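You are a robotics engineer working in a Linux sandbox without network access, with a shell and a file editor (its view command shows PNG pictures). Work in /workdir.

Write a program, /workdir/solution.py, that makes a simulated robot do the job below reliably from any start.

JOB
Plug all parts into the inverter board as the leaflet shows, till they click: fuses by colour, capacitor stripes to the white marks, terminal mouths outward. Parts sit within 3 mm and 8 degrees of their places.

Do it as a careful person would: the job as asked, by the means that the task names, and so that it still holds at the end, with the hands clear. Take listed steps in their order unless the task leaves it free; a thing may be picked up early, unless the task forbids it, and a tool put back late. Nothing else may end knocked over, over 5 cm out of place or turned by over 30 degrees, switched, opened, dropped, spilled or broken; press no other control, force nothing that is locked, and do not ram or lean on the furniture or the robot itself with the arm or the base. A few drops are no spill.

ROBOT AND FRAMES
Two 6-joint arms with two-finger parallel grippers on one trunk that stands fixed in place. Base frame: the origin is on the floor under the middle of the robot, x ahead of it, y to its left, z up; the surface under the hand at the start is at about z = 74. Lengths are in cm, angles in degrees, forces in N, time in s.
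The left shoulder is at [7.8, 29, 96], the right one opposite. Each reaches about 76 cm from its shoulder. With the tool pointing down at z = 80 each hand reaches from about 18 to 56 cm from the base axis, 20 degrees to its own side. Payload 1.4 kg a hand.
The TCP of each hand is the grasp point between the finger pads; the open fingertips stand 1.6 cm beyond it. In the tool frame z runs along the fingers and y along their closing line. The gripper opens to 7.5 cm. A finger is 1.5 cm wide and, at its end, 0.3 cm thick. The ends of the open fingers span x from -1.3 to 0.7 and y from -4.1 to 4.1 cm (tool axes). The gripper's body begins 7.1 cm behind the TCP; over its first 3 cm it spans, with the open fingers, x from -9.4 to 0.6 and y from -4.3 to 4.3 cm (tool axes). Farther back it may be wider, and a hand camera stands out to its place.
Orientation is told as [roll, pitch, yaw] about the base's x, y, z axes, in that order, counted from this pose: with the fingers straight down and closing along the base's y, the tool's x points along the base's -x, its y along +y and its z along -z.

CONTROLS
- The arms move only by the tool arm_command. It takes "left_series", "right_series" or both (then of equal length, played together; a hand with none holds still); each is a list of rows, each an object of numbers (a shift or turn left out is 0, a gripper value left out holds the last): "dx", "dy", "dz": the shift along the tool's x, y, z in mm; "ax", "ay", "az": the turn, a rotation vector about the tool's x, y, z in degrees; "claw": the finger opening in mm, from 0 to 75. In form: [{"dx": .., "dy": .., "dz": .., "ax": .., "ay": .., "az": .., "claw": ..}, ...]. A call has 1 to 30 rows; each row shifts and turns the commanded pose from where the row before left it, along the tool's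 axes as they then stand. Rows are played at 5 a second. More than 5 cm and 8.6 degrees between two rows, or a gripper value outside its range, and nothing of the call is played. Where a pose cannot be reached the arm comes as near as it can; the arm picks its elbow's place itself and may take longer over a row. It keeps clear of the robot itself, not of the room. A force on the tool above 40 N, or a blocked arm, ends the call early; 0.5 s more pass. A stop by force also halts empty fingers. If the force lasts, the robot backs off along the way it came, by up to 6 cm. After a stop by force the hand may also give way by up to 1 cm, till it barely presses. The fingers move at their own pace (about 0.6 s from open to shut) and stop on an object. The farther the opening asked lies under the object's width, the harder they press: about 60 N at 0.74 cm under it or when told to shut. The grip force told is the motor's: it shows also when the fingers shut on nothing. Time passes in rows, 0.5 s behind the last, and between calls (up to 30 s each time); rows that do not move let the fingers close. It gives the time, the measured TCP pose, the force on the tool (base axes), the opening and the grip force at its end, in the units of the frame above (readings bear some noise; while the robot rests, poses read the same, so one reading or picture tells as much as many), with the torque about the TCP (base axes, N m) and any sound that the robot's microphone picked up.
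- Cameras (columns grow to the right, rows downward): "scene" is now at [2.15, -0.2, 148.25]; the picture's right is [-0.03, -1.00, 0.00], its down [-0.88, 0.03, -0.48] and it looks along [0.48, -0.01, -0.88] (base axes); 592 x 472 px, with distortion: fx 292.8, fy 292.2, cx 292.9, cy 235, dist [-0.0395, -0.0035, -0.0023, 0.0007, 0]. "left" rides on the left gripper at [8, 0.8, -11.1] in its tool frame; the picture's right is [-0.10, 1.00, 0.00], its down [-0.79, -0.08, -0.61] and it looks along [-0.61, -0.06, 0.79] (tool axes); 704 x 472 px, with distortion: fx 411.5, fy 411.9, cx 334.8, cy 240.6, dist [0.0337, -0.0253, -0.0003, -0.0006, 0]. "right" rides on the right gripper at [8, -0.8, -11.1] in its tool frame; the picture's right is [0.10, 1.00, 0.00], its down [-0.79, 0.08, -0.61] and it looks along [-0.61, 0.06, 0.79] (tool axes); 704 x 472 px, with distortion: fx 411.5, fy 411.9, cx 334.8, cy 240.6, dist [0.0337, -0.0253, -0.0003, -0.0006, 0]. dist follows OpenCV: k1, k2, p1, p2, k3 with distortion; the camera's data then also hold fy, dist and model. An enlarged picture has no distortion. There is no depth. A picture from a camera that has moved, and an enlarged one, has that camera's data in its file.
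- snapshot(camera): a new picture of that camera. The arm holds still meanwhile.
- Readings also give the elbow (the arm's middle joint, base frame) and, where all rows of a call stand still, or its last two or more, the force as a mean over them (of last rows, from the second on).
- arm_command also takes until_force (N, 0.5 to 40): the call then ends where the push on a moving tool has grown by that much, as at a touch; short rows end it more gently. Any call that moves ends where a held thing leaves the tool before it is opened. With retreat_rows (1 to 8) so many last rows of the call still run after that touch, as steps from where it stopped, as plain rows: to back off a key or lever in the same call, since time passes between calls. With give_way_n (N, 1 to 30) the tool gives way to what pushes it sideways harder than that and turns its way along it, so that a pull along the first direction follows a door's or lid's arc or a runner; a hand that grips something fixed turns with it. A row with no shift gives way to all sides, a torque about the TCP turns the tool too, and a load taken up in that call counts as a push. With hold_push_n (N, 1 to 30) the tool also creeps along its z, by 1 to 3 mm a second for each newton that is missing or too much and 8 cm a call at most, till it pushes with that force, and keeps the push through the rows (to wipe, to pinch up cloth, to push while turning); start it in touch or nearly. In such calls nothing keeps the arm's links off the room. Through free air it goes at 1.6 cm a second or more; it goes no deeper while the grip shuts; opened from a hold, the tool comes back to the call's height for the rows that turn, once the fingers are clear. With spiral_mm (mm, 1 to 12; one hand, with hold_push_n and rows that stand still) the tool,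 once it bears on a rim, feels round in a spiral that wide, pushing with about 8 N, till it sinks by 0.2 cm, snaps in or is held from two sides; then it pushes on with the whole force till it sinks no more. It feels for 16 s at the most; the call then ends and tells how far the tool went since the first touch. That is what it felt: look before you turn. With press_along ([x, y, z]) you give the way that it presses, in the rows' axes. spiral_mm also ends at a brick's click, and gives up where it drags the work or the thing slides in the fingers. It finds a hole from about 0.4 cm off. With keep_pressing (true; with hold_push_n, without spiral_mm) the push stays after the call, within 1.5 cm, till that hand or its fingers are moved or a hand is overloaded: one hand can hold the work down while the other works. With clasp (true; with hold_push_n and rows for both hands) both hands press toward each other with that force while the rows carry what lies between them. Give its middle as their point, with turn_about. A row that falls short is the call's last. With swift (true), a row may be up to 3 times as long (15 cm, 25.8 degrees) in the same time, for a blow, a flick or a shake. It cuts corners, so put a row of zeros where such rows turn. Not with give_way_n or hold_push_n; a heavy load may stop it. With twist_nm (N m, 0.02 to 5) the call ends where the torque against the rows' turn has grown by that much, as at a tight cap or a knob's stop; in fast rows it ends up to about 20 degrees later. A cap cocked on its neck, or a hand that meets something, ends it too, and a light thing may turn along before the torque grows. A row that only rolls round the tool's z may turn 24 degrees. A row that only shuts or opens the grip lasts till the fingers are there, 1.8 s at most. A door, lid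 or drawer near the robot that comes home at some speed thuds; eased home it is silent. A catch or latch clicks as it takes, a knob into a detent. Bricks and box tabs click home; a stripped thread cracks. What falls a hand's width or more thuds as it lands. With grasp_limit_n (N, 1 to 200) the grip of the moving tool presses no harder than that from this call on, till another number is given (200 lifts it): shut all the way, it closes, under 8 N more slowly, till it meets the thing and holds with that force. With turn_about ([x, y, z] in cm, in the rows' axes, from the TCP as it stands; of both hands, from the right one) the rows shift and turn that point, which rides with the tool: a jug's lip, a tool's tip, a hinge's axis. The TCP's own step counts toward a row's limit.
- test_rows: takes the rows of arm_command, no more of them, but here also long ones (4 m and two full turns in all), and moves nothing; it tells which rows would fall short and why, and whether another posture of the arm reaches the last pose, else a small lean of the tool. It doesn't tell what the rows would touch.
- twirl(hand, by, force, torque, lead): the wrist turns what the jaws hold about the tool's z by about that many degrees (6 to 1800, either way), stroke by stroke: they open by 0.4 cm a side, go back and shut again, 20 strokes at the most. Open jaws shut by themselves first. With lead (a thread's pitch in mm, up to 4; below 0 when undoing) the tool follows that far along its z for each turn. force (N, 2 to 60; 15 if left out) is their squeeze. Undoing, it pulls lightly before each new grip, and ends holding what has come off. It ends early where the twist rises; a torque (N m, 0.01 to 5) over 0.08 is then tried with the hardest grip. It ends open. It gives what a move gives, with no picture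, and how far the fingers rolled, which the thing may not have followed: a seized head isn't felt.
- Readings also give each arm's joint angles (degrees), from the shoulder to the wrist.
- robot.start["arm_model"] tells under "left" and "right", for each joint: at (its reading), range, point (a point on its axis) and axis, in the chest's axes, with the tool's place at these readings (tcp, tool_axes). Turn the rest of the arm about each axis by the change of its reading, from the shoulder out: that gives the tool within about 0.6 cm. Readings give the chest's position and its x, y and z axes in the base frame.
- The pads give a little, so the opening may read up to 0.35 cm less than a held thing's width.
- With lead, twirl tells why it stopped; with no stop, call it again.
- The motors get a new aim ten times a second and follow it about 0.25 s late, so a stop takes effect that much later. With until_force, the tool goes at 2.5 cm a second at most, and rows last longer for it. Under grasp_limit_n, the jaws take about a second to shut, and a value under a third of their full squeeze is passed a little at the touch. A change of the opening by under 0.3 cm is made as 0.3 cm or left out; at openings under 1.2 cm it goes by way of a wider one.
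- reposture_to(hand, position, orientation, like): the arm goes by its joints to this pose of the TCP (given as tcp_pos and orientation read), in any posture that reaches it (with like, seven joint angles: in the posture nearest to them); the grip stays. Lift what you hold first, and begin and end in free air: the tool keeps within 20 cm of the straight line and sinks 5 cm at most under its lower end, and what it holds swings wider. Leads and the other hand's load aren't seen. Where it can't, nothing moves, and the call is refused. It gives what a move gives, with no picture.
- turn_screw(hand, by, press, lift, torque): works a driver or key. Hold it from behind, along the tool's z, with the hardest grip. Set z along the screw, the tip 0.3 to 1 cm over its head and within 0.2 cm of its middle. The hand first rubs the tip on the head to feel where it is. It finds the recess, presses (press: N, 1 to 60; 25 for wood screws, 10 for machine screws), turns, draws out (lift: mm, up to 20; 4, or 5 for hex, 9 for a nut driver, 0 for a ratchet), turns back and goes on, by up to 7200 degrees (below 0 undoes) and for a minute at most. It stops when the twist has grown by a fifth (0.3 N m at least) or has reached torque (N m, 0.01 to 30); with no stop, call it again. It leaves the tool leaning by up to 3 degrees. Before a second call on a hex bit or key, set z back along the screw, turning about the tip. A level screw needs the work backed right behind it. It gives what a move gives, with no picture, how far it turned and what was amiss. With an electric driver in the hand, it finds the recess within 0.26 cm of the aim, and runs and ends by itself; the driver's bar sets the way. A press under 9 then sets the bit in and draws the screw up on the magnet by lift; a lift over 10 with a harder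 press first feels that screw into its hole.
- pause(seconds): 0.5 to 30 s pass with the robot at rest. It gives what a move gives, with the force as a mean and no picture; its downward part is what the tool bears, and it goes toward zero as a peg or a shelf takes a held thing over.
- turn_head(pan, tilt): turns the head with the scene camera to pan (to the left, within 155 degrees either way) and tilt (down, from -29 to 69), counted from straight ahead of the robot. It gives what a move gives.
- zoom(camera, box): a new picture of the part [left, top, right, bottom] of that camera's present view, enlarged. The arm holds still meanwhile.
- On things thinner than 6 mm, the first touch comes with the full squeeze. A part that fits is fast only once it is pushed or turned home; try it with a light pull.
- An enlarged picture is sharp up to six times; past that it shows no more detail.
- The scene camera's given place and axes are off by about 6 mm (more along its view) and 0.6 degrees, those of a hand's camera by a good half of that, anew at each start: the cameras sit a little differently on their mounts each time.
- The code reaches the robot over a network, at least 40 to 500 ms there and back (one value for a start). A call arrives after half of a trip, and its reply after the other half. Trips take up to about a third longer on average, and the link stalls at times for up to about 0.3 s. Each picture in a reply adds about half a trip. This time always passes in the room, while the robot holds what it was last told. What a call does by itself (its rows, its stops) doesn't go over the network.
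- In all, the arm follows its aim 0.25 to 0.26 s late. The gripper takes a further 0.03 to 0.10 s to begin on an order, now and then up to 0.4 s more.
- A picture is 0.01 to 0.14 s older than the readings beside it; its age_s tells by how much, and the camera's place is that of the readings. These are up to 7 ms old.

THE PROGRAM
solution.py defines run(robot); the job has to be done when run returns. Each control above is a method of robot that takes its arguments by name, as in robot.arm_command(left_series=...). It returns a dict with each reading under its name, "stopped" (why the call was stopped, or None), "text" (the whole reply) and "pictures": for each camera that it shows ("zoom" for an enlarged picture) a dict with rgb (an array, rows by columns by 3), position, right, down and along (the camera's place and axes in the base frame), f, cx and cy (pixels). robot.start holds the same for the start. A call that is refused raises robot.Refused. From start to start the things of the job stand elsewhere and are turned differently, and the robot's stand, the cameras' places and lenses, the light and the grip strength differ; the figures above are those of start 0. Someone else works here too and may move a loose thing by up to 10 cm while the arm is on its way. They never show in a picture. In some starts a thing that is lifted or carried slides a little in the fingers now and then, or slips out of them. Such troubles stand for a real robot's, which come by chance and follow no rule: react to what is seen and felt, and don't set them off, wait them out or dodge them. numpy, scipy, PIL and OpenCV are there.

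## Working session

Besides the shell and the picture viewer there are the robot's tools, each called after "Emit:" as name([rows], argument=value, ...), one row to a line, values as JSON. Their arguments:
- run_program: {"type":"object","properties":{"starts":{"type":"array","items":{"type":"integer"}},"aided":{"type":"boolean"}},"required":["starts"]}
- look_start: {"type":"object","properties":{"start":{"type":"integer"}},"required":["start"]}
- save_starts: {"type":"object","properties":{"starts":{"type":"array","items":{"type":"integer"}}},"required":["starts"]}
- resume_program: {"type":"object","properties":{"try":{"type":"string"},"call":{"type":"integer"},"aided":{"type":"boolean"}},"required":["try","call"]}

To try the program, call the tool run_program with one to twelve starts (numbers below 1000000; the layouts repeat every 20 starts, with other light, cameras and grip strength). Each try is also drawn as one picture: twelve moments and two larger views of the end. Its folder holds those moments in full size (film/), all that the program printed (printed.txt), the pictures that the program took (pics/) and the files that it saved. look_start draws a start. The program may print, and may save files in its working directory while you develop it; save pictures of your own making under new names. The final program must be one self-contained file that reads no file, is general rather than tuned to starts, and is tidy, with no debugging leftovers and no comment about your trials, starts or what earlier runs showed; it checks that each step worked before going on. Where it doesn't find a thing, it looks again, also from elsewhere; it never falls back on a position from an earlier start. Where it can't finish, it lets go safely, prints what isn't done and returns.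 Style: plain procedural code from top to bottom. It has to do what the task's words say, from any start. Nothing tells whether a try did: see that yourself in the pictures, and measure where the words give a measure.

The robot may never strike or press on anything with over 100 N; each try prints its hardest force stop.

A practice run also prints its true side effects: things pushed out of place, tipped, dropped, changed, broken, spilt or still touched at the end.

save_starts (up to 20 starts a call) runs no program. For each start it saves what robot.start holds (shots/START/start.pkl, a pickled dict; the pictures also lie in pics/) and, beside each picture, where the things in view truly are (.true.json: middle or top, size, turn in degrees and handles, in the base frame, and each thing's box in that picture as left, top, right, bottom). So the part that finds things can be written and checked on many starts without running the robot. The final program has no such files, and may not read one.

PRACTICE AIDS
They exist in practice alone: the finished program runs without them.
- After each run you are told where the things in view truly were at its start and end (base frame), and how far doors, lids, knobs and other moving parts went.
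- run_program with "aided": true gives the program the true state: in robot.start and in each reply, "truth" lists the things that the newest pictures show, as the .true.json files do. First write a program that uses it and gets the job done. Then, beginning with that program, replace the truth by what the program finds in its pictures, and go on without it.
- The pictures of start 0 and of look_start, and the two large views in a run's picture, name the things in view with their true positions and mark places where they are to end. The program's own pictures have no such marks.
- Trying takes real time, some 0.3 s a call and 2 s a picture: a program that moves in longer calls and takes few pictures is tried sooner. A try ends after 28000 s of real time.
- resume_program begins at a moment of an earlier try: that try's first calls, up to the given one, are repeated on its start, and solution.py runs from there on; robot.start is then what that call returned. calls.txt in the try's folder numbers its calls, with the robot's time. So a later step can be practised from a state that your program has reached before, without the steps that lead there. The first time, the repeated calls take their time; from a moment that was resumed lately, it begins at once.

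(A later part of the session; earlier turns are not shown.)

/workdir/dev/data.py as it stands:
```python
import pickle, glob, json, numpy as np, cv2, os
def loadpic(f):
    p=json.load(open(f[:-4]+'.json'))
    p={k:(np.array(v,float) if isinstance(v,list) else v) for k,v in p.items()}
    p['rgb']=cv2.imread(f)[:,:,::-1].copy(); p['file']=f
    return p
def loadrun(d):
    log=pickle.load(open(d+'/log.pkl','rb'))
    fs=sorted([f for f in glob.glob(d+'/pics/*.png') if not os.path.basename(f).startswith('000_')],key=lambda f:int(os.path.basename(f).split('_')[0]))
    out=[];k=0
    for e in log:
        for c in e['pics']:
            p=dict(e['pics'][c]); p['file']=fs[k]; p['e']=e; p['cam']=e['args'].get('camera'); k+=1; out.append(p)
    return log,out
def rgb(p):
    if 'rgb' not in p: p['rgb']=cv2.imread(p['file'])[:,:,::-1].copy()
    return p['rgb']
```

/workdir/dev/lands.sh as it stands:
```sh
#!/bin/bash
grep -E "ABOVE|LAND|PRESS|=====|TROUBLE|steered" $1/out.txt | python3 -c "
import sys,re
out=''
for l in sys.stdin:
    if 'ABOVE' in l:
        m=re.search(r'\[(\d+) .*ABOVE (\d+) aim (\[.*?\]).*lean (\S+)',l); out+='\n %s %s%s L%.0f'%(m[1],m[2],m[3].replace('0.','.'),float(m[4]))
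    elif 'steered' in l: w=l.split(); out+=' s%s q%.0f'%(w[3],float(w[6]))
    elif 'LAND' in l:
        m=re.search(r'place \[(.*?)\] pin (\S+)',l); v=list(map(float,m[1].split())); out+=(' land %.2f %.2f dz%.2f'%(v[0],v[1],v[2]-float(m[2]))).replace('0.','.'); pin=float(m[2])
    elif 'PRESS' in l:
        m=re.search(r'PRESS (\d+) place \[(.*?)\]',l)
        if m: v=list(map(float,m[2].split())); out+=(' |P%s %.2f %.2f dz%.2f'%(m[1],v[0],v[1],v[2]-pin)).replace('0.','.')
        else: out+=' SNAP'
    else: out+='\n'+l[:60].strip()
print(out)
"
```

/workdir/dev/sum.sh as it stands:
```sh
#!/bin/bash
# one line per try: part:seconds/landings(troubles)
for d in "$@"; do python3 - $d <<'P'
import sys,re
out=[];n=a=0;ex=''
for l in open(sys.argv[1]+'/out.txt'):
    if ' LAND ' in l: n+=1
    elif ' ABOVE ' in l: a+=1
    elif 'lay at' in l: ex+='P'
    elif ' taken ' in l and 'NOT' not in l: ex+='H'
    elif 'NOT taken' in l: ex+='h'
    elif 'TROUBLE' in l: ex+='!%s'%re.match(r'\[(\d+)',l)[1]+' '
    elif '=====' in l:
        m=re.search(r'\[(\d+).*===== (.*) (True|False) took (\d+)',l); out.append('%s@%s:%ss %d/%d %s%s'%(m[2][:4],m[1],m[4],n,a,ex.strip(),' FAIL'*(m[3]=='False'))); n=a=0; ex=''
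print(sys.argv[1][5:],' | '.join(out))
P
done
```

Emit:
run_program(starts=[0,1,2,4,6,7])

```text
start 0: the program ran to its end; ended at 1346 s after 619 calls; force stops 0; side effects: none; picture: runs/023_start0/film.png
truly, at the start (base frame, cm): smoothing capacitor middle [55.0, 34.1, 75.2], turned -141.0 degrees; smoothing capacitor middle [33.4, 14.5, 77.0], turned -91.0 degrees; smoothing capacitor middle [40.6, 14.3, 77.0], turned -91.0 degrees; heat sink middle [60.8, -27.9, 75.2], turned 28.0 degrees; drive transformer middle [71.3, -32.7, 75.5], turned -133.0 degrees; ring choke middle [56.0, 12.3, 74.8], turned -39.0 degrees; changeover relay middle [58.8, -15.0, 75.0], turned -89.0 degrees; changeover relay middle [34.6, -32.2, 76.6], turned -94.0 degrees; blade fuse middle [26.3, 27.7, 74.4], turned 128.0 degrees; blade fuse middle [49.1, 32.9, 74.4], turned -65.0 degrees; blade fuse middle [26.2, 14.6, 75.9], turned -91.0 degrees; driver module middle [54.3, -7.4, 74.6], turned -89.0 degrees; terminal plug middle [41.8, -32.6, 75.9], turned -94.0 degrees; terminal plug middle [24.6, -10.0, 74.8], turned -144.0 degrees; parts holder middle [37.1, 17.8, 74.7], turned -91.0 degrees; parts holder middle [38.4, -29.0, 74.7], turned -94.0 degrees
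truly, at the end (base frame, cm): smoothing capacitor middle [47.7, 5.5, 77.9], turned -90.0 degrees; smoothing capacitor middle [47.7, -4.1, 77.9], turned -90.0 degrees; smoothing capacitor middle [47.7, 0.6, 77.9], turned -90.0 degrees; heat sink middle [47.9, -11.0, 77.5], turned -90.0 degrees; drive transformer middle [42.3, 5.0, 77.4], turned -90.0 degrees; ring choke middle [42.3, -0.9, 77.6], turned -90.0 degrees; changeover relay middle [42.5, -11.5, 78.5], turned -90.0 degrees; changeover relay middle [42.5, -6.5, 78.5], turned -90.0 degrees; blade fuse middle [37.7, 5.7, 78.1], turned -90.0 degrees; blade fuse middle [37.7, 1.3, 78.1], turned -90.0 degrees; blade fuse middle [37.7, -3.1, 78.1], turned -90.0 degrees; driver module middle [37.5, -9.6, 78.2], turned -90.0 degrees; terminal plug middle [42.7, -16.3, 77.6], turned -90.0 degrees; terminal plug middle [37.7, -16.3, 77.7], turned -90.0 degrees; multimeter middle [28.5, 51.5, 75.1], turned -90.0 degrees; fuse tin middle [39.0, 50.5, 75.0], turned -90.0 degrees
Trying again: the right arm was stopped: stopped in row 6 (right hand): the arm was blocked; the commanded pose is now the measured one
Trying again: the right hand missed the terminal
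All parts are plugged in.

start 1: the program ran to its end; ended at 2091 s after 1070 calls; force stops 0; side effects: none; picture: runs/023_start1/film.png
truly, at the start (base frame, cm): smoothing capacitor middle [65.2, 32.8, 75.2], turned 64.0 degrees; smoothing capacitor middle [34.7, 24.3, 77.0], turned -92.0 degrees; smoothing capacitor middle [41.9, 24.1, 77.0], turned -92.0 degrees; heat sink middle [56.2, -5.1, 75.2], turned 2.0 degrees; drive transformer middle [61.8, -21.5, 75.5], turned 130.0 degrees; ring choke middle [57.1, 10.2, 74.8], turned 21.0 degrees; changeover relay middle [25.5, -4.2, 75.0], turned 6.0 degrees; changeover relay middle [28.8, 7.7, 75.0], turned 64.0 degrees; blade fuse middle [34.8, 37.4, 74.4], turned 166.0 degrees; blade fuse middle [48.5, 44.7, 74.4], turned -22.0 degrees; blade fuse middle [27.5, 24.5, 75.9], turned -92.0 degrees; driver module middle [27.4, 16.4, 74.6], turned 36.0 degrees; terminal plug middle [44.4, -20.9, 75.9], turned -90.0 degrees; terminal plug middle [30.0, -20.8, 75.9], turned -90.0 degrees; parts holder middle [38.4, 27.6, 74.7], turned -92.0 degrees; parts holder middle [40.9, -17.5, 74.7], turned -90.0 degrees
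truly, at the end (base frame, cm): smoothing capacitor middle [47.7, 15.5, 77.9], turned -90.0 degrees; smoothing capacitor middle [47.7, 10.7, 77.9], turned -90.0 degrees; smoothing capacitor middle [47.7, 5.8, 77.9], turned -90.0 degrees; heat sink middle [47.9, -1.0, 77.5], turned -90.0 degrees; drive transformer middle [42.3, 15.0, 77.4], turned -90.0 degrees; ring choke middle [40.0, -22.2, 76.2], turned -120.0 degrees; changeover relay middle [42.5, 3.5, 78.5], turned -90.0 degrees; changeover relay middle [42.5, -1.6, 78.5], turned -90.0 degrees; blade fuse middle [37.7, 15.7, 78.1], turned -90.0 degrees; blade fuse middle [37.7, 11.3, 78.0], turned -90.0 degrees; blade fuse middle [37.7, 6.9, 78.1], turned -90.0 degrees; driver module middle [37.5, 0.5, 78.2], turned -90.0 degrees; terminal plug middle [42.7, -6.3, 77.7], turned -90.0 degrees; terminal plug middle [37.7, -6.3, 77.7], turned -90.0 degrees; multimeter middle [28.5, 61.5, 75.1], turned -90.0 degrees; tray middle [34.5, 49.0, 75.1], turned -90.0 degrees
Trying again: the right arm was stopped: stopped in row 6 (right hand): the arm was blocked; the commanded pose is now the measured one
Trying again: the right arm was stopped: stopped in row 5 (right hand): the arm was blocked; the commanded pose is now the measured one
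Trying again: the right arm was stopped: stopped in row 5 (right hand): the arm was blocked; the commanded pose is now the measured one
Trying again: the right arm was stopped: stopped in row 4 (right hand): the arm was blocked; the commanded pose is now the measured one
Trying again: the capacitor is not where it was
Not plugged in: choke

start 2: the program ran to its end; ended at 1208 s after 563 calls; force stops 0; side effects: none; picture: runs/023_start2/film.png
truly, at the start (base frame, cm): smoothing capacitor middle [60.5, 14.2, 75.2], turned -82.0 degrees; smoothing capacitor middle [36.9, 11.8, 77.0], turned -90.0 degrees; smoothing capacitor middle [44.1, 11.8, 77.0], turned -90.0 degrees; heat sink middle [58.8, -30.4, 75.2], turned 80.0 degrees; drive transformer middle [29.4, -10.0, 75.5], turned -174.0 degrees; ring choke middle [33.3, 24.6, 74.8], turned 78.0 degrees; changeover relay middle [56.5, 4.8, 75.0], turned 75.0 degrees; changeover relay middle [54.0, -19.6, 75.0], turned -93.0 degrees; blade fuse middle [29.7, 18.6, 75.9], turned -90.0 degrees; blade fuse middle [53.9, 26.8, 74.4], turned 126.0 degrees; blade fuse middle [25.7, 4.7, 74.4], turned 62.0 degrees; driver module middle [55.7, -6.0, 74.6], turned 87.0 degrees; terminal plug middle [43.2, -37.8, 75.9], turned -93.0 degrees; terminal plug middle [28.8, -36.9, 75.9], turned -93.0 degrees; parts holder middle [40.5, 15.2, 74.7], turned -90.0 degrees; parts holder middle [39.8, -34.1, 74.7], turned -93.0 degrees
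truly, at the end (base frame, cm): smoothing capacitor middle [47.7, 0.5, 77.9], turned -90.0 degrees; smoothing capacitor middle [47.7, -9.1, 77.9], turned -90.0 degrees; smoothing capacitor middle [47.7, -4.3, 77.9], turned -90.0 degrees; heat sink middle [47.9, -16.0, 77.5], turned -90.0 degrees; drive transformer middle [42.3, 0.0, 77.4], turned -90.0 degrees; ring choke middle [42.3, -5.8, 77.6], turned -90.0 degrees; changeover relay middle [42.5, -11.5, 78.5], turned -90.0 degrees; changeover relay middle [42.5, -16.5, 78.5], turned -90.0 degrees; blade fuse middle [37.7, 0.7, 78.1], turned -90.0 degrees; blade fuse middle [37.7, -3.7, 78.0], turned -90.0 degrees; blade fuse middle [37.7, -8.1, 78.0], turned -90.0 degrees; driver module middle [37.5, -14.5, 78.2], turned -90.0 degrees; terminal plug middle [37.7, -21.3, 77.7], turned -90.0 degrees; terminal plug middle [42.7, -21.3, 77.7], turned -90.0 degrees; multimeter middle [28.5, 46.5, 75.1], turned -90.0 degrees; fuse tin middle [39.0, 45.5, 75.0], turned -90.0 degrees
Trying again: the heat sink is not where it was
Trying again: the left hand missed the orange fuse
All parts are plugged in.

start 4: the program ran to its end; ended at 1270 s after 601 calls; force stops 0; side effects: none; picture: runs/023_start4/film.png
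truly, at the start (base frame, cm): smoothing capacitor middle [57.7, 19.8, 75.2], turned 34.0 degrees; smoothing capacitor middle [33.1, 18.4, 77.0], turned -89.0 degrees; smoothing capacitor middle [40.3, 18.5, 77.0], turned -89.0 degrees; heat sink middle [54.3, -19.0, 75.2], turned 22.0 degrees; drive transformer middle [38.2, -26.8, 76.5], turned -94.0 degrees; ring choke middle [51.1, 7.2, 74.8], turned 0.0 degrees; changeover relay middle [57.7, -34.7, 75.0], turned -87.0 degrees; changeover relay middle [30.6, -33.1, 76.6], turned -94.0 degrees; blade fuse middle [25.8, 25.0, 75.9], turned -89.0 degrees; blade fuse middle [40.2, 25.3, 75.9], turned -89.0 degrees; blade fuse middle [23.3, 4.3, 74.4], turned 98.0 degrees; driver module middle [21.3, -2.9, 74.6], turned -13.0 degrees; terminal plug middle [50.2, 1.5, 74.8], turned -94.0 degrees; terminal plug middle [19.9, -16.5, 74.8], turned -76.0 degrees; parts holder middle [34.4, -29.9, 74.7], turned -94.0 degrees; parts holder middle [36.7, 21.9, 74.7], turned -89.0 degrees
truly, at the end (base frame, cm): smoothing capacitor middle [42.7, 5.5, 77.9], turned -90.0 degrees; smoothing capacitor middle [42.7, 0.6, 77.9], turned -90.0 degrees; smoothing capacitor middle [42.7, -4.2, 77.9], turned -90.0 degrees; heat sink middle [42.9, -11.0, 77.5], turned -90.0 degrees; drive transformer middle [37.3, 5.0, 77.4], turned -90.0 degrees; ring choke middle [37.3, -0.9, 77.6], turned -90.0 degrees; changeover relay middle [37.5, -11.5, 78.5], turned -90.0 degrees; changeover relay middle [37.6, -6.5, 78.5], turned -90.0 degrees; blade fuse middle [32.7, 5.7, 78.0], turned -90.0 degrees; blade fuse middle [32.7, 1.3, 78.0], turned -90.0 degrees; blade fuse middle [32.7, -3.2, 78.1], turned -90.0 degrees; driver module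 middle [32.5, -9.5, 78.2], turned -90.0 degrees; terminal plug middle [37.7, -16.3, 77.7], turned -90.0 degrees; terminal plug middle [32.7, -16.3, 77.7], turned -90.0 degrees; multimeter middle [23.5, 51.5, 75.1], turned -90.0 degrees; fuse tin middle [34.0, 50.5, 75.0], turned -90.0 degrees
Trying again: the grip on the driver missed
All parts are plugged in.

start 6: the program ran to its end; ended at 2372 s after 1373 calls; force stops 0; side effects: inv relay1 on the floor; picture: runs/023_start6/film.png
truly, at the start (base frame, cm): smoothing capacitor middle [61.6, 9.7, 75.2], turned -177.0 degrees; smoothing capacitor middle [38.7, 10.8, 77.0], turned -89.0 degrees; smoothing capacitor middle [45.9, 10.8, 77.0], turned -89.0 degrees; heat sink middle [62.8, -1.3, 75.2], turned -89.0 degrees; drive transformer middle [33.1, -14.6, 75.5], turned -105.0 degrees; ring choke middle [42.2, 24.6, 74.8], turned 145.0 degrees; changeover relay middle [36.9, -23.7, 75.4], turned -43.0 degrees; blade fuse middle [31.5, 17.5, 75.9], turned -89.0 degrees; blade fuse middle [62.3, 25.6, 74.4], turned 16.0 degrees; blade fuse middle [31.5, 10.7, 75.9], turned -89.0 degrees; driver module middle [37.0, -5.5, 74.9], turned -111.0 degrees; terminal plug middle [49.1, -38.5, 75.9], turned -86.0 degrees; terminal plug middle [29.1, -22.5, 74.8], turned -175.0 degrees; multimeter middle [33.5, 46.5, 75.1], turned -90.0 degrees; tray middle [39.5, 34.0, 75.1], turned -90.0 degrees; fuse tin middle [44.0, 45.5, 75.0], turned -90.0 degrees
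truly, at the end (base frame, cm): smoothing capacitor middle [61.6, 9.7, 75.2], turned -177.0 degrees; smoothing capacitor middle [52.7, -9.1, 77.9], turned -90.0 degrees; smoothing capacitor middle [52.7, 0.4, 77.9], turned -90.0 degrees; heat sink middle [52.9, -16.0, 77.5], turned -90.0 degrees; drive transformer middle [47.3, 0.0, 77.4], turned -90.0 degrees; ring choke middle [47.3, -6.0, 77.6], turned -90.0 degrees; changeover relay middle [47.5, -11.5, 78.5], turned -90.0 degrees; blade fuse middle [42.7, 0.7, 78.1], turned -90.0 degrees; blade fuse middle [42.7, -3.7, 78.1], turned -90.0 degrees; blade fuse middle [42.7, -8.1, 78.1], turned -90.0 degrees; driver module middle [42.5, -14.6, 78.2], turned -90.0 degrees; terminal plug middle [47.7, -21.3, 77.7], turned -90.0 degrees; terminal plug middle [42.7, -21.3, 77.7], turned -90.0 degrees; multimeter middle [33.5, 46.5, 75.1], turned -90.0 degrees; fuse tin middle [44.0, 45.5, 75.0], turned -90.0 degrees; tray middle [39.5, 34.0, 75.1], turned -90.0 degrees
Trying again: the left arm was stopped: stopped in row 6 (left hand): the arm was blocked; the commanded pose is now the measured one
Trying again: the left arm was stopped: stopped in row 6 (left hand): the arm was blocked; the commanded pose is now the measured one
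Trying again: the left arm was stopped: stopped in row 6 (left hand): the arm was blocked; the commanded pose is now the measured one
Trying again: the left arm was stopped: stopped in row 6 (left hand): the arm was blocked; the commanded pose is now the measured one
Trying again: the left arm was stopped: stopped in row 6 (left hand): the arm was blocked; the commanded pose is now the measured one
Trying again: the capacitor does not find its holes
Trying again: the relay does not find its holes
Trying again: the relay does not find its holes
Trying again: the right arm was stopped: stopped in row 14 (right hand): the held thing left the tool; the commanded pose is now the measured one
Not plugged in: capacitor, relay

start 7: the program ran to its end; ended at 1648 s after 745 calls; force stops 0; side effects: none; picture: runs/023_start7/film.png
truly, at the start (base frame, cm): smoothing capacitor middle [53.9, 29.7, 75.2], turned -98.0 degrees; smoothing capacitor middle [32.0, 6.5, 75.2], turned 97.0 degrees; smoothing capacitor middle [50.8, 15.6, 77.0], turned -90.0 degrees; heat sink middle [76.1, -26.1, 75.2], turned 137.0 degrees; drive transformer middle [35.6, -4.7, 75.5], turned 130.0 degrees; ring choke middle [54.9, 36.8, 74.8], turned 54.0 degrees; changeover relay middle [62.5, 4.1, 75.0], turned -37.0 degrees; changeover relay middle [39.3, -30.6, 76.6], turned -100.0 degrees; blade fuse middle [28.1, 24.4, 74.4], turned -166.0 degrees; blade fuse middle [30.0, 16.9, 74.4], turned -9.0 degrees; blade fuse middle [36.4, 15.6, 75.9], turned -90.0 degrees; driver module middle [57.6, -14.3, 74.9], turned 81.0 degrees; terminal plug middle [46.4, -31.9, 75.9], turned -100.0 degrees; terminal plug middle [32.2, -29.3, 75.9], turned -100.0 degrees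; parts holder middle [47.2, 19.0, 74.7], turned -90.0 degrees; parts holder middle [43.5, -27.9, 74.7], turned -100.0 degrees
truly, at the end (base frame, cm): smoothing capacitor middle [52.7, 5.5, 77.9], turned -90.0 degrees; smoothing capacitor middle [52.7, 0.7, 77.9], turned -90.0 degrees; smoothing capacitor middle [52.7, -4.2, 77.9], turned -90.0 degrees; heat sink middle [77.2, -26.8, 75.2], turned 152.0 degrees; drive transformer middle [47.3, 5.0, 77.4], turned -90.0 degrees; ring choke middle [47.3, -0.9, 77.6], turned -90.0 degrees; changeover relay middle [47.5, -11.5, 78.5], turned -90.0 degrees; changeover relay middle [47.6, -6.5, 78.5], turned -90.0 degrees; blade fuse middle [42.7, 5.7, 78.1], turned -90.0 degrees; blade fuse middle [42.7, 1.3, 78.0], turned -90.0 degrees; blade fuse middle [42.7, -3.1, 78.1], turned -90.0 degrees; driver module middle [42.5, -9.5, 78.2], turned -90.0 degrees; terminal plug middle [42.7, -16.3, 77.7], turned -90.0 degrees; terminal plug middle [47.7, -16.3, 77.7], turned -90.0 degrees; multimeter middle [33.5, 51.5, 75.1], turned -90.0 degrees; tray middle [39.5, 39.0, 75.1], turned -90.0 degrees
Trying again: the right arm was stopped: stopped in row 6 (right hand): the arm was blocked; the commanded pose is now the measured one
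Trying again: the grip on the heat sink missed
Trying again: no heat sink is within reach
Trying again: no heat sink is within reach
Trying again: no heat sink is within reach
Trying again: no heat sink is within reach
Trying again: the right arm was stopped: stopped in row 6 (right hand): the arm was blocked; the commanded pose is now the measured one
Not plugged in: heat sink
```

```bash
cd /workdir; dev/sum.sh runs/023*; grep -n "blocked" -B3 runs/023_start1/out.txt | cut -c1-220 | head -60
```

```text
023_start0 chok@95:143s 1/1 H | tran@146:108s 1/1 PH | capa@173:49s 1/1  | capa@194:46s 1/1  | capa@226:79s 1/1 H | heat@271:92s 2/2 H | driv@311:100s 1/1 H | rela@340:46s 2/2  | rela@374:64s 1/1 H | oran@401:42s 1/1  | gree@433:63s 1/1 H | yell@518:154s 5/8 H!477 | term@540:39s 1/1  | term@617:175s 1/1 HhHhHh!574 PH
023_start1 chok@454:674s 29/35 H!97 !114 !131 !299 FAIL | tran@493:81s 1/1 PH | capa@518:43s 1/1  | capa@577:98s 3/5  | capa@707:356s 1/5 HP!607 PHPH | heat@738:69s 1/1 H | driv@778:82s 1/2 H | rela@835:105s 3/4 H | rela@885:105s 2/2 H | oran@909:41s 1/1  | gree@970:108s 4/4 H | yell@1005:77s 1/1 H | term@1025:34s 1/1  | term@1068:68s 3/3 
023_start2 chok@107:150s 1/1 H | tran@140:71s 1/1 H | capa@166:45s 1/1  | capa@185:41s 1/1  | capa@218:74s 1/1 H | heat@273:130s 1/1 !222 PH | driv@305:67s 1/1 H | rela@353:83s 2/2 H | rela@382:56s 1/1 H | oran@459:163s 1/1 HhHhHh!420 PH | gree@490:68s 1/1 H | yell@509:38s 1/1  | term@542:50s 2/2  | term@561:32s 1/1 
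023_start4 chok@105:154s 2/2 H | tran@123:35s 1/1  | capa@143:36s 1/1  | capa@165:43s 1/1  | capa@200:72s 1/1 H | heat@232:77s 1/1 H | driv@294:135s 1/1 !245 PH | rela@370:114s 5/6  | rela@408:75s 1/1 H | oran@454:96s 1/1 PH | gree@481:50s 1/1  | yell@508:45s 1/1  | term@563:114s 3/3 H | term@599:82s 1/1 H
023_start6 chok@98:138s 1/1 H | tran@132:70s 1/1 H | capa@171:63s 2/4  | capa@419:380s 19/24 !227 !259 !334 !379 !417 FAIL | capa@616:328s 15/17 !577 PH | heat@667:111s 1/1 PH | driv@701:80s 1/1 H | rela@735:65s 1/1 H | rela@1207:706s 27/32 PH!964 PH!1206 FAIL | oran@1231:38s 1/1 P!1211 | gree@1267:71s 1/1 H | yell@1302:58s 2/2  | term@1327:36s 1/1  | term@1371:93s 1/1 PH
023_start7 chok@96:155s 1/1 H | tran@129:74s 1/2 H | capa@164:67s 2/3  | capa@197:84s 1/1 H | capa@295:185s 6/8 H!252 | heat@372:155s 0/0 !307 !310 !331 !351 !371 FAIL | driv@441:139s 2/2 H | rela@463:42s 1/1  | rela@517:133s 2/2 PH | oran@548:54s 2/2  | gree@668:254s 5/9 H!595 PH | yell@700:71s 1/1 H | term@723:42s 1/1  | term@743:37s 1/1 
59-[96 256s]   held choke gap 1.41 [0.66 .92] [0.68 .94] [0.50 .92] [0.59 .94] [0.49 .95]
60-[96 256s]      moved 0.94 [0.02 .05 .01 .16 .15 .09]
61-[96 256s]  PRESS 22 place [-.06 .01 .22 -.21 .83 .05] F=[-1 -2 24] False
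62:[97 259s]   text: stopped in row 6 (right hand): the arm was blocked; the commanded pose is now the measured one
63:[97 259s] TROUBLE the right arm was stopped: stopped in row 6 (right hand): the arm was blocked; the commanded pose is now the measured one
--
74-[113 282s]   held choke gap 1.41 [0.75 .92] [0.75 .91] [0.47 .94] [0.46 .84] [0.54 .85]
75-[113 282s]      moved 0.92 [0.01 .00 .01 -.00 -.03 .00]
76-[113 282s]  PRESS 22 place [-.05 -.03 .26 -1.11 .51 .04] F=[-4 -4 24] False
77:[114 284s]   text: stopped in row 5 (right hand): the arm was blocked; the commanded pose is now the measured one
78:[114 284s] TROUBLE the right arm was stopped: stopped in row 5 (right hand): the arm was blocked; the commanded pose is now the measured one
--
89-[130 308s]   held choke gap 1.41 [0.63 .87] [0.62 .86] [0.48 .87] [0.45 .90] [0.54 .88]
90-[130 308s]      moved 0.87 [0.01 .04 -.01 .13 .01 .06]
91-[130 308s]  PRESS 22 place [-.01 .01 .24 -.34 .33 .14] F=[-2  0 25] False
92:[131 310s]   text: stopped in row 5 (right hand): the arm was blocked; the commanded pose is now the measured one
93:[131 310s] TROUBLE the right arm was stopped: stopped in row 5 (right hand): the arm was blocked; the commanded pose is now the measured one
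--
215-[298 560s]   held choke gap 1.41 [0.68 .77] [0.68 .77] [0.60 .76] [0.57 .76] [0.42 .75]
216-[298 560s]      moved 0.77 [-.00 .00 .01 .00 .13 .01]
217-[298 560s]  PRESS 22 place [0.72 .06 .79 -1.43 -2.52 .09] F=[-4 -5 26] False
218:[299 563s]   text: stopped in row 4 (right hand): the arm was blocked; the commanded pose is now the measured one
219:[299 563s] TROUBLE the right arm was stopped: stopped in row 4 (right hand): the arm was blocked; the commanded pose is now the measured one
```

```bash
cd /workdir && dev/lands.sh runs/023_start1 | head -48; dev/lands.sh runs/023_start6 | head -50
```

```text
 87 0[-.00 -.00] L21 s4 q59 land -.09 .11 dz-.17 |P12 -.09 -.04 dz-.51 |P22 -.06 .01 dz-.51
[97 259s] TROUBLE the right arm was stopped: stopped in row
 103 0[-.00 -.00] L20 s5 q58 land -.00 .13 dz-.01 |P12 -.06 -.03 dz-.48 |P22 -.05 -.03 dz-.47
[114 284s] TROUBLE the right arm was stopped: stopped in row
 120 0[-.00 -.00] L20 s5 q57 land -.03 .03 dz-.01 |P12 -.03 -.03 dz-.48 |P22 -.01 .01 dz-.49
[131 310s] TROUBLE the right arm was stopped: stopped in row
 137 0[-.00 -.00] L20 s2 q57 land -.15 .00 dz.12 |P12 -.04 .26 dz.26
 146 1[.27 .02] L19 s2 q55 land .20 -.11 dz.13 |P12 .23 .02 dz.29
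 155 2[.37 .03] L18 s7 q55 land .31 -.01 dz.19 |P12 .34 .02 dz.35
 169 3[.48 .04] L17 s8 q52 land .48 -.03 dz.24 |P20 .54 .07 dz.36
 184 4[.46 .08] L16 s5 q50 land .37 -.03 dz.27 |P12 .54 .16 dz.44
 196 5[.63 .04] L15 s9 q48 land .50 -.11 dz.41 |P12 .59 .05 dz.46
 212 6[.70 .05] L15 s6 q48 land .73 .03 dz.42 |P12 .79 .12 dz.57
 225 7[.75 .06] L15 s3 q48 land .72 .05 dz.49 |P20 .72 .17 dz.67
 235 8[.92 .07] L15
 238 9[.92 .07] L15 s3 q48 land .94 .01 dz.47 |P12 1.08 .05 dz.54
 248 10[.86 .07] L15 s4 q47 land .86 .02 dz.40 |P12 .82 -.02 dz.62
 259 11[.91 .15] L15
 262 0[-.00 -.00] L15 s3 q43 land -.26 .16 dz.40 |P12 -.29 .25 dz.62
 272 1[.53 .07] L16
 275 2[.53 .07] L16 s3 q45 land .07 .34 dz.48 |P12 .09 .42 dz.64
 285 3[.59 .07] L16 s8 q43 land .57 .05 dz.36 |P20 .72 .06 dz.05 |P22 .72 .06 dz.06
[299 563s] TROUBLE the right arm was stopped: stopped in row
 305 0[-.00 -.00] L17 s9 q49 land .58 .01 dz.41 |P12 .61 .04 dz.04
 321 1[.01 .00] L18 s3 q50 land -.13 -.05 dz.50 |P12 -.46 .03 dz.77
 331 2[.76 .07] L15
 334 3[.76 .07] L16 s3 q49 land .64 -.03 dz.60 |P20 .71 .17 dz.80
 344 4[.83 .08] L15
 347 5[.83 .08] L15 s2 q47 land .67 .08 dz.62 |P12 .59 .17 dz.80
 356 6[.83 .08] L14 s3 q46 land .82 .07 dz.58 |P12 .71 .19 dz.83
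 366 7[.87 .08] L14 s4 q47 land .73 .16 dz.67 |P20 .74 .21 dz.82
 377 8[.91 .08] L14 s2 q47 land .88 .02 dz.72 |P12 .85 .02 dz.81
 386 9[.95 .12] L14 s2 q44 land .88 .13 dz.72 |P12 .80 .16 dz.84
 395 10[.99 .12] L14 s7 q43 land .84 .25 dz.67 |P12 .96 .35 dz.83
 409 11[.99 .08] L14 s2 q46 land .90 .08 dz.63 |P20 .83 -.02 dz.83
 418 12[1.03 .12] L14 s5 q45 land 1.14 .05 dz.62 |P12 1.16 .09 dz.83
 430 13[.47 .08] L14 s1 q42 land .31 .31 dz.83 |P12 .35 .17 dz.82
 438 14[.47 .04] L13 s9 q41 land .33 .00 dz.66 |P12 .33 .08 dz.78
 454 15[.99 .12] L13
[454 791s] ===== choke False took 674 real 1301
 482 0[-.00 -.00] L1 s4 q90 land .13 -.20 dz-.67 |P12 -.00 -.07 dz-.69 SNAP
[493 871s] ===== transformer True took 81 real 1407
 506 0[-.00 -.00] L0 s5 q63 land -.04 -.03 dz-.18 |P12 .04 .01 dz-.35 SNAP
[518 919s] ===== capacitor True took 43 real 1462
 529 0[-.00 -.00] L0 s5 q61 land -.07 -.08 dz-.17 |P12 .08 -.11 dz-.63 |P22 .07 -.09 dz-.64 |P30 .06 -.08 dz-.65
 545 1[-.11 .12] L1
 548 2[-.11 .12] L1

 92 0[-.00 -.00] L0 s1 q58 land -.10 -.10 dz-.37 SNAP
[98 244s] ===== choke True took 138 real 494
 124 0[-.00 -.00] L22 s1 q68 land .10 -.18 dz-.68 |P12 -.07 -.03 dz-.61 SNAP
[132 314s] ===== transformer True took 70 real 598
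 146 0[-.00 -.00] L9
 149 1[-.00 -.00] L10 s3 q48 land -.21 .12 dz-.03 |P12 -.27 .09 dz.07
 159 2[.03 -.02] L9
 162 3[.03 -.02] L9 s4 q48 land -.06 -.13 dz-.21 SNAP
[171 382s] ===== capacitor True took 63 real 684
 183 0[-.00 -.00] L30 s9 q59 land .32 -.07 dz-.11 |P12 .04 .18 dz-.09
 199 1[.03 .03] L29 s7 q57 land .26 -.02 dz-.03 |P12 .07 .11 dz.04
 213 2[-.00 -.04] L29 s1 q57 land .13 .09 dz-.24 |P12 .09 .02 dz-.05
 221 3[-.02 -.04] L30 s2 q58 land .12 -.24 dz-.09 |P20 -.20 -.73 dz-.99
[227 480s] TROUBLE the left arm was stopped: stopped in row
 233 0[-.00 -.00] L30 s1 q56 land .16 -.11 dz-.07 |P12 .03 .01 dz.10
 241 1[-.04 -.15] L30
 244 2[-.04 -.15] L30 s2 q57 land .20 -.23 dz-.04 |P12 .23 -.25 dz.11
 253 3[-.05 -.16] L30 s2 q57 land .03 -.33 dz-.07 |P20 .05 -.88 dz-.84
[259 532s] TROUBLE the left arm was stopped: stopped in row
 265 0[-.00 -.00] L31 s2 q56 land .11 .06 dz-.08 |P12 .22 -.03 dz.12
 274 1[-.06 -.12] L30
 277 2[-.06 -.12] L30 s4 q56 land -.04 -.22 dz-.07 |P12 .01 -.11 dz.12
 288 3[-.10 -.13] L30
 291 4[-.10 -.13] L30 s6 q57 land .06 -.17 dz.00 |P12 .23 -.36 dz.13
 304 5[-.11 -.15] L30 s4 q57 land -.08 -.14 dz.01 |P12 .05 -.28 dz.12
 315 6[-.14 -.22] L30 s4 q57 land -.16 -.31 dz-.17 |P12 .05 -.35 dz.13
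 326 7[-.07 -.02] L30 s4 q56 land .05 -.07 dz-.06 |P20 .04 -.49 dz-.78
[334 639s] TROUBLE the left arm was stopped: stopped in row
 340 0[-.00 -.00] L31 s3 q57 land .08 -.05 dz-.04 |P12 .25 -.22 dz.12
 350 1[-.06 -.12] L30 s9 q58 land .08 -.07 dz-.05 |P12 .22 -.07 dz.12
 366 2[-.11 -.18] L30
 369 3[-.11 -.18] L31 s6 q58 land -.06 -.32 dz-.10 |P20 -.10 -.87 dz-.90
[379 704s] TROUBLE the left arm was stopped: stopped in row
 385 0[-.00 -.00] L32 s5 q57 land .23 -.11 dz-.08 |P12 .17 .01 dz.13
 397 1[-.06 -.14] L30
 400 2[-.06 -.14] L31 s1 q59 land .08 -.15 dz-.07 |P12 .01 -.13 dz.12
 408 3[-.10 -.18] L30 s5 q58 land .03 -.25 dz-.05 |P20 -.20 -.67 dz-.85
[417 759s] TROUBLE the left arm was stopped: stopped in row
[419 763s] ===== capacitor False took 380 real 1298
 423 0[-.00 -.00] L31 s2 q71 land .04 .02 dz-.06 |P12 .04 .19 dz.07
 432 1[-.06 -.09] L30 s3 q72 land .06 -.05 dz-.05 |P12 .09 .00 dz.11
 442 2[-.09 -.15] L30 s4 q73 land .01 -.21 dz-.05 |P12 .03 -.34 dz.14
 453 3[-.11 -.16] L30 s4 q72 land -.03 -.23 dz-.03 |P20 -.34 -.54 dz-.76 |P22 -.26 -.28 dz.23
 466 4[-.17 -.33] L29
 469 5[-.17 -.33] L30 s2 q71 land -.04 -.40 dz-.08 |P12 .05 -.51 dz.15
 478 6[-.15 -.25] L30 s2 q72 land -.10 -.30 dz.07 |P12 -.09 -.30 dz.05
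 487 7[-.11 -.12] L31 s4 q72 land -.00 -.19 dz-.06 |P20 -.04 -.69 dz-.83 |P22 .04 -.46 dz.23
 500 8[-.21 -.40] L29 s4 q71 land -.15 -.30 dz-.03 |P12 -.04 -.27 dz.07
 511 9[-.13 -.11] L30
```

```bash
cd /workdir && sed -n 38,100p runs/023_start1/out.txt | cut -c1-230; cat tmp/c4.py; ls runs/023_start1 | head -30
```

```text
[73 205s]      moved 0.77 [0.01 .04 .06 .18 -.16 .23]
[73 205s] OPTIONS choke left direct 12.05 handover 3.88 limit 12.05
[75 211s]   held choke gap 3.31 [0.74 .81] [0.74 .82] [0.74 .82] [0.68 .84] [0.52 .76]
[75 211s]      moved 0.81 [-.01 -.02 .05 .06 .08 -.01]
[77 216s]   taker sees 0.36 [-.02 .04 -.04 .11 .01 .21] q [58 45 123 -63 114 -51] [2.81 41 93 62 42 101] rooms [0.72 .72 .72 .72]
[78 219s]   half way [-.16 -.03 -.07 .11 .03 .57] F=[ 5 -2 -2] open 4.01
[79 221s]   close_in [-.08 -.02 .07 .00 .03 .02] F=[1 0 2]
[80 222s]   taken 1.41 of 1.50 F=[-1 -1  2] giver moved [0.08 -.03 -.02]
[84 233s]   held choke gap 1.41 [0.61 .70] [0.73 .91] [0.71 .90] [0.59 .81] [0.67 .88]
[84 233s]      moved 0.91 [-.22 -.05 .28 -.08 -.43 -.06]
[84 233s] OPTIONS choke right direct 1.08 handover None limit 12.05
[87 243s]   held choke gap 1.41 [0.61 .69] [0.60 .69] [0.37 .65] [0.49 .72] [0.60 .69]
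[87 243s]      moved 0.69 [0.00 .07 -.00 .15 .10 .03]
[87 243s]  ABOVE 0 aim [-.00 -.00] place [-.00 .25 1.55 .46 .43 -.21] seat [-.11 -.07 -.02 .05 .03 .04] lean 20.81 u [1.15 .09] high 0
[91 249s]    steered 4 0.08 q3 58.67
[92 251s]  LAND place [-.09 .11 .56 -.38 .67 -.12] pin 0.73 F=[-5 -4  7]
[94 253s]   weak board 0.39
[94 253s]   held choke gap 1.41 [0.75 .91] [0.74 .91] [0.29 .58] [0.35 .73] [0.74 .91]
[94 253s]      moved 0.91 [0.02 -.09 .01 -.22 -.03 -.06]
[94 253s]  PRESS 12 place [-.09 -.04 .22 -.44 .59 -.04] F=[ 2  2 16] False
[96 256s]   weak board 0.26
[96 256s]   held choke gap 1.41 [0.66 .92] [0.68 .94] [0.50 .92] [0.59 .94] [0.49 .95]
[96 256s]      moved 0.94 [0.02 .05 .01 .16 .15 .09]
[96 256s]  PRESS 22 place [-.06 .01 .22 -.21 .83 .05] F=[-1 -2 24] False
[97 259s]   text: stopped in row 6 (right hand): the arm was blocked; the commanded pose is now the measured one
[97 259s] TROUBLE the right arm was stopped: stopped in row 6 (right hand): the arm was blocked; the commanded pose is now the measured one
[99 263s] OPTIONS choke right direct 1.10 handover None limit 12.05
[103 267s]   held choke gap 1.41 [0.61 .69] [0.61 .69] [0.42 .65] [0.38 .66] [0.55 .70]
[103 267s]      moved 0.69 [-.02 .04 .01 .07 .08 -.05]
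[103 267s]  ABOVE 0 aim [-.00 -.00] place [0.34 -.08 1.03 -.56 -.36 -.14] seat [-.07 -.02 -.04 .11 -.03 .01] lean 19.76 u [1.31 .11] high 0
[108 275s]    steered 5 0.02 q3 57.59
[109 277s]  LAND place [-.00 .13 .72 -1.02 .84 -.18] pin 0.73 F=[-3 -4  5]
[111 279s]   held choke gap 1.41 [0.75 .91] [0.56 .73] [0.43 .71] [0.32 .69] [0.56 .73]
[111 279s]      moved 0.91 [0.02 -.08 .01 -.21 -.02 -.01]
[111 279s]  PRESS 12 place [-.06 -.03 .25 -1.09 .51 .04] F=[ 2  3 15] False
[113 282s]   weak board 0.38
[113 282s]   held choke gap 1.41 [0.75 .92] [0.75 .91] [0.47 .94] [0.46 .84] [0.54 .85]
[113 282s]      moved 0.92 [0.01 .00 .01 -.00 -.03 .00]
[113 282s]  PRESS 22 place [-.05 -.03 .26 -1.11 .51 .04] F=[-4 -4 24] False
[114 284s]   text: stopped in row 5 (right hand): the arm was blocked; the commanded pose is now the measured one
[114 284s] TROUBLE the right arm was stopped: stopped in row 5 (right hand): the arm was blocked; the commanded pose is now the measured one
[116 288s] OPTIONS choke right direct 1.09 handover None limit 12.05
[120 293s]   held choke gap 1.41 [0.64 .74] [0.64 .74] [0.41 .70] [0.40 .63] [0.58 .74]
[120 293s]      moved 0.74 [-.00 .01 .00 .03 .04 -.03]
[120 293s]  ABOVE 0 aim [-.00 -.00] place [0.34 -.11 1.45 -.42 -.52 -.07] seat [-.09 -.04 -.03 .10 .02 -.05] lean 19.66 u [1.20 .11] high 0
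[125 301s]    steered 5 0.07 q3 57.49
[126 303s]  LAND place [-.03 .03 .72 -.69 .43 -.00] pin 0.73 F=[-5 -5  6]
[128 305s]   held choke gap 1.41 [0.74 .90] [0.64 .75] [0.32 .68] [0.39 .68] [0.64 .75]
[128 305s]      moved 0.90 [0.01 -.01 .01 -.03 -.03 .02]
[128 305s]  PRESS 12 place [-.03 -.03 .25 -.48 .29 .09] F=[ 2  0 16] False
[130 308s]   weak board 0.26
[130 308s]   held choke gap 1.41 [0.63 .87] [0.62 .86] [0.48 .87] [0.45 .90] [0.54 .88]
[130 308s]      moved 0.87 [0.01 .04 -.01 .13 .01 .06]
[130 308s]  PRESS 22 place [-.01 .01 .24 -.34 .33 .14] F=[-2  0 25] False
[131 310s]   text: stopped in row 5 (right hand): the arm was blocked; the commanded pose is now the measured one
[131 310s] TROUBLE the right arm was stopped: stopped in row 5 (right hand): the arm was blocked; the commanded pose is now the measured one
[133 314s] OPTIONS choke right direct 1.10 handover None limit 12.05
[137 319s]   held choke gap 1.41 [0.65 .75] [0.65 .75] [0.39 .62] [0.32 .60] [0.58 .75]
[137 319s]      moved 0.75 [-.01 -.03 .02 -.09 .02 -.06]
[137 319s]  ABOVE 0 aim [-.00 -.00] place [0.17 -.00 1.50 -.18 -.40 -.01] seat [-.08 -.04 -.06 .06 -.05 -.03] lean 19.71 u [1.27 .11] high 0
[139 322s]    steered 2 0.06 q3 56.88
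[140 325s]  LAND place [-.15 .00 .85 -.13 -.05 .19] pin 0.73 F=[-5 -5  6]
[142 327s]   held choke gap 1.41 [0.65 .74] [0.65 .75] [0.43 .73] [0.46 .68] [0.65 .75]
exec(open('/workdir/dev/lib.py').read())
d=sys.argv[1]; ims=[]
for n in map(int,sys.argv[2:]):
    p=pic_at(d,n); print(n,p['file'])
    ims.append(cv2.resize(overlay(p,[(q.kind.model,q.pose if q.hand is None else tool(q.hand)@q.hold) for q in S.parts if (q.pose is not None or q.hand) and not q.seated]),None,fx=.9,fy=.9,interpolation=cv2.INTER_AREA))
h=max(i.shape[0] for i in ims); w=max(i.shape[1] for i in ims)
ims=[cv2.copyMakeBorder(i,0,h-i.shape[0],0,w-i.shape[1],0) for i in ims]
if len(ims)%2: ims.append(ims[0]*0)
cv2.imwrite('tmp/m.png',np.vstack([np.hstack(ims[i:i+2]) for i in range(0,len(ims),2)]))
c0066.pkl
c0073.pkl
c0084.pkl
c0099.pkl
c0116.pkl
c0133.pkl
c0259.pkl
c0301.pkl
c0454.pkl
c0458.pkl
c0466.pkl
c0479.pkl
c0496.pkl
c0503.pkl
c0518.pkl
c0526.pkl
c0577.pkl
c0585.pkl
c0597.pkl
c0600.pkl
c0604.pkl
c0608.pkl
c0619.pkl
c0629.pkl
c0633.pkl
c0635.pkl
c0637.pkl
c0644.pkl
c0656.pkl
c0660.pkl
```

```bash
cd /workdir && rm -f tmp/m.png; python3 tmp/c4.py runs/023_start1 87 96 137 196; cat dev/lib.py | head -60
```

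```text
87 runs/023_start1/pics/112_right.png
96 runs/023_start1/pics/122_right.png
137 runs/023_start1/pics/167_right.png
196 runs/023_start1/pics/230_right.png
import sys,glob,pickle,json,os
sys.path.insert(0,'/workdir/dev')
exec(''.join(open(f).read() for f in sorted(glob.glob('/workdir/src/s*.py'))))
from data import *
np.set_printoptions(precision=2,suppress=True,linewidth=200)
_t=open('/workdir/dev/tail.py').read(); exec(_t[_t.index('def overlay'):])
def named(truth):
    out=[];n=0
    for q in truth:
        if q['name'] in TN:
            name=TN[q['name']]
            if 'fuse' in name: name=('yellow','green','orange')[n]+' fuse'; n+=1
            out.append((name,truth_pose(q)))
    return out
def shot_truth(s):
    d=json.load(open(glob.glob('/workdir/shots/%d/pics/*scene.true.json'%(s%20))[0])); return d if isinstance(d,list) else d['things']
def runpics(d):
    out=[]
    ps=sorted(glob.glob(d+'/p[0-9]*.pkl'),key=lambda f:int(os.path.basename(f)[1:-4]))
    fs=sorted([f for f in glob.glob(d+'/pics/*.png') if not os.path.basename(f).startswith('000_')],key=lambda f:int(os.path.basename(f).split('_')[0]))
    if len(fs)==len(ps)+1: del fs[3]
    byn={int(os.path.basename(f).split('_')[0]):f for f in fs}
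    for f,g in zip(ps,fs):
        n=int(os.path.basename(f)[1:-4]); t=pickle.load(open(f,'rb')); p=t[0]; p['file']=g; p['n']=n; p['tools'],p['parts'],p['board']=t[1:4]; out.append(p)
    return out
def moves(d):
    out={}
    with open(d+'/moves.pkl','rb') as f:
        while True:
            try: n,st,stop=pickle.load(f); out[n]=st
            except EOFError: return out
def pic_at(d,n):
    """Picture of call n with its state restored into S."""
    ps=sorted(glob.glob(d+'/p[0-9]*.pkl')); fs=sorted([f for f in glob.glob(d+'/pics/*.png') if not os.path.basename(f).startswith('000_')],key=lambda f:int(os.path.basename(f).split('_')[0]))
    k=[int(os.path.basename(f)[1:-4]) for f in ps].index(n); t=pickle.load(open(ps[k],'rb')); p=t[0]
    same=[f for f in fs if norm(np.array(json.load(open(f[:-4]+'.json'))['position'])-p['position'])<1e-3 and abs(json.load(open(f[:-4]+'.json'))['f']-p['f'])<.5 and norm(np.array(json.load(open(f[:-4]+'.json'))['along'])-p['along'])<1e-4] if 0 else None
    tt=[i for i,f in enumerate(ps) if True]; uniq=[]; 
    cl=[l.split() for l in open(d+'/calls.txt')]
    p['file']=None; p['tools'],parts,S.board,_,S.balance,S.fixtures=t[1:7]
    for f in fs:
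        j=json.load(open(f[:-4]+'.json'))
        if 'position' in j and norm(np.array(j['position'])-p['position'])<.006 and norm(np.array(j['along'])-p['along'])<2e-3 and abs(j.get('f',j.get('fx',0))-p['f'])<1: p['file']=f; break
    rgb(p); S.parts=[SimpleNamespace(name=a,kind=KINDS[a],pose=T,hand=h,hold=H,seated=s,firm=True,laid=0) for a,T,h,H,s in parts]
    globals()['tool']=lambda h:p['tools'][h][0]; globals()['gap']=lambda h:p['tools'][h][1]
    p['hiders']=hiders(); return p
```

View /workdir/tmp/m.png

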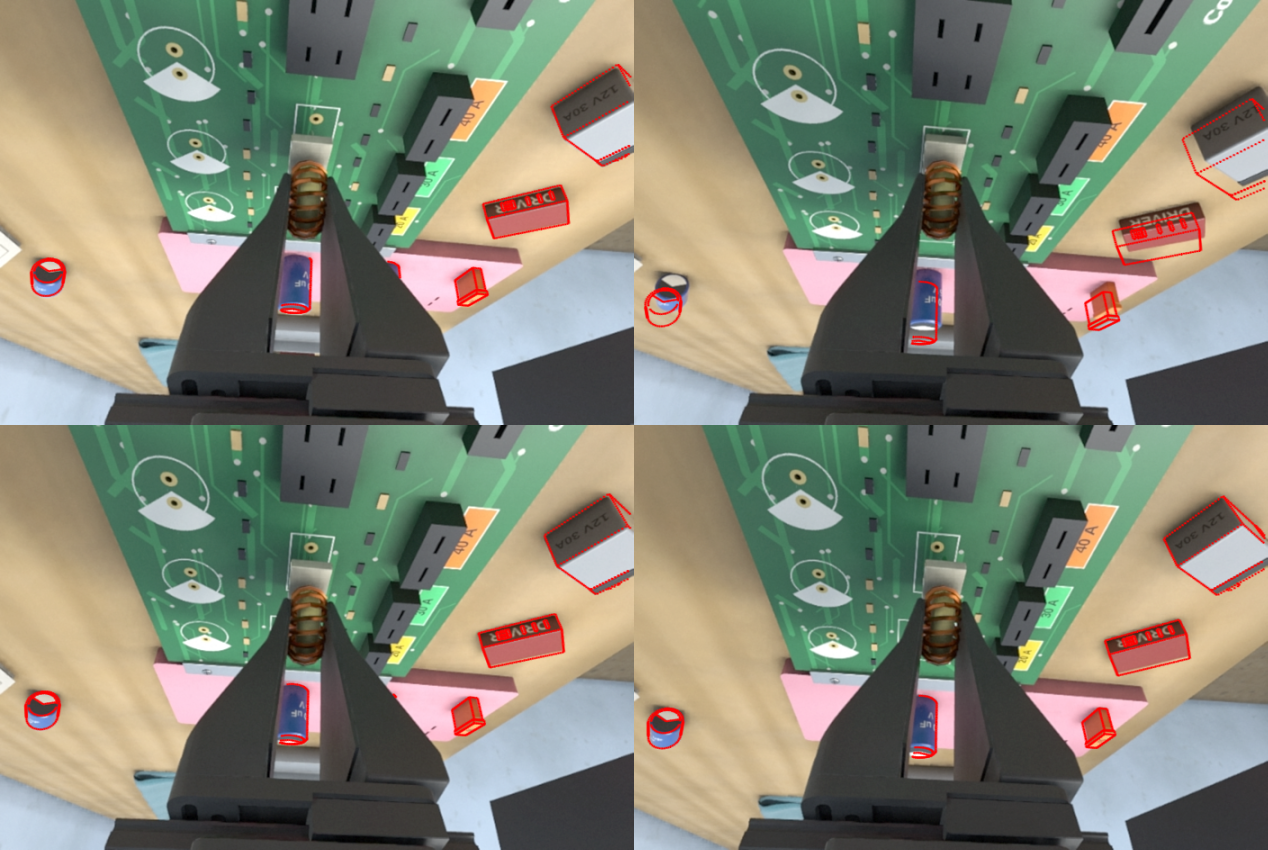

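```bash
cd /workdir && sed -n 1,60p dev/tail.py; grep -n "^97\|^96\|^95\| 97 " runs/023_start1/calls.txt | cut -c1-600 | head
```

```text
# ======== dev only
import pickle, time, builtins, traceback, os
np.set_printoptions(precision=2,suppress=True,linewidth=250)
LOG=[]; _call=call
def fmt(x):
    if isinstance(x,(float,np.floating)): return '%.2f'%x
    if isinstance(x,np.ndarray) and x.ndim==1: return '['+' '.join(('%.2f' if abs(v)<10 else '%.0f')%v for v in x).replace('-0.','-.').replace(' 0.',' .')+']'
    return x
def say(*a):
    with open('out.txt','a') as f: builtins.print('[%d %.0fs]'%(len(LOG),S.now['clock']),*map(fmt,a),file=f)
def forces(h): return 'F=%s'%np.round(S.now[h+'_ft_force']).astype(int)
def yaw_of(T): return round(np.degrees(np.arctan2(*T[1::-1,0 if abs(T[2,0])<.7 else 2])))
def call(name,**k):
    r=_call(name,**k); LOG.append(name)
    if r.get('truth'): S.truth=r['truth']
    s=[l for l in r['text'].split('\n') if not l.startswith(('left_','right_','clock','chest','head pan','stops so far')) and l.strip() and 'joints allow' not in l]
    if name in('snapshot','zoom'): s=[l for l in s if 'heard' in l]
    if s: say('  text:',' | '.join(s)[:400])
    if name in('arm_command','reposture_to'):
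        with open('moves.pkl','ab') as f: pickle.dump((len(LOG),{h:(joints(h),S.aim[h],gap(h),S.now[h+'_ft_force']) for h in HANDS},r['stopped']),f)
    return r
_dress=dress
def dress(pic,camera,skip):
    p=_dress(pic,camera,skip)
    d={k:v for k,v in p.items() if k not in('rgb','like','bare','log','hiders') and type(k)==str}
    pickle.dump((d,{h:(tool(h),gap(h)) for h in HANDS},[(q.name,q.pose,q.hand,q.hold,q.seated) for q in S.parts],getattr(S,'board',None),getattr(S,'truth',None),dict(S.balance),list(S.fixtures)),open('p%04d.pkl'%len(LOG),'wb'))
    return p
def checkpoint():
    d={k:v for k,v in vars(S).items() if k not in('robot','now','lens','parts')}
    d['parts']=[{k:v for k,v in vars(q).items() if k!='kind'} for q in S.parts]
    d['lens']={c:{k:(v[:,:,:0] if k=='rgb' else v) for k,v in p.items() if k not in('like','bare','log') and type(k)==str} for c,p in S.lens.items()}
    d['bench'],d['taken']=np.packbits(S.bench),np.packbits(S.taken); d['clock']=S.now['clock']
    pickle.dump(d,open('c%04d.pkl'%len(LOG),'wb'))
def restore(f):
    d=pickle.load(open(f,'rb')); vars(S).update(d)
    S.parts=[SimpleNamespace(kind=KINDS[q['name']],**q) for q in d['parts']]
    S.bench,S.taken=(np.unpackbits(d[k]).reshape(380,600)>0 for k in('bench','taken'))
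def overlay(pic,items,k=1,gamma=0.8):
    im=cv2.resize((255*(pic['rgb'][:,:,::-1]/255.)**gamma).astype(np.uint8),None,fx=k,fy=k,interpolation=cv2.INTER_CUBIC)
    for model,T in items:
        E=seen_edges(model,pic,T)
        for u,v in (pixel(pic,carry(T,E[:,:3]))+.5)*k-.5: cv2.circle(im,(int(u*16),int(v*16)),10,(0,0,255),-1,cv2.LINE_AA,4)
    return im
def crop(pic,items,point,k=2,size=400):
    im=overlay(pic,items,k); u,v=np.clip(pixel(pic,point)*k-size/2,0,np.array(im.shape[1::-1])-size).astype(int)
    return im[v:v+size,u:u+size]
def show(tag,pic,items,point): cv2.imwrite('o%04d_%s.jpg'%(len(LOG),tag.replace(' ','_')),crop(pic,items,point))
TN={'smoothing capacitor':'capacitor','changeover relay':'relay','blade fuse':'yellow fuse','driver module':'driver','terminal plug':'terminal','heat sink':'heat sink','drive transformer':'transformer','ring choke':'choke'}
def truth_pose(q):
    k=KINDS[TN[q['name']]]; R=rot([0,0,q['yaw']])
    if q['tilt']>40: R=R@(rot([0,-q['tilt'],0]) if k.flat==0 else rot([q['tilt'],0,0]))
    return pose(q['centre'],R)@pose([0,0,-(k.size[2]-k.pin)/2])
95:95 256.2 s arm_command
96:96 256.4 s snapshot
97:97 258.8 s arm_command
950:950 1868.5 s arm_command
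951:951 1870.5 s arm_command
952:952 1870.8 s snapshot
953:953 1872.6 s arm_command
954:954 1873.9 s arm_command
955:955 1876.3 s arm_command
956:956 1878.3 s arm_command
```

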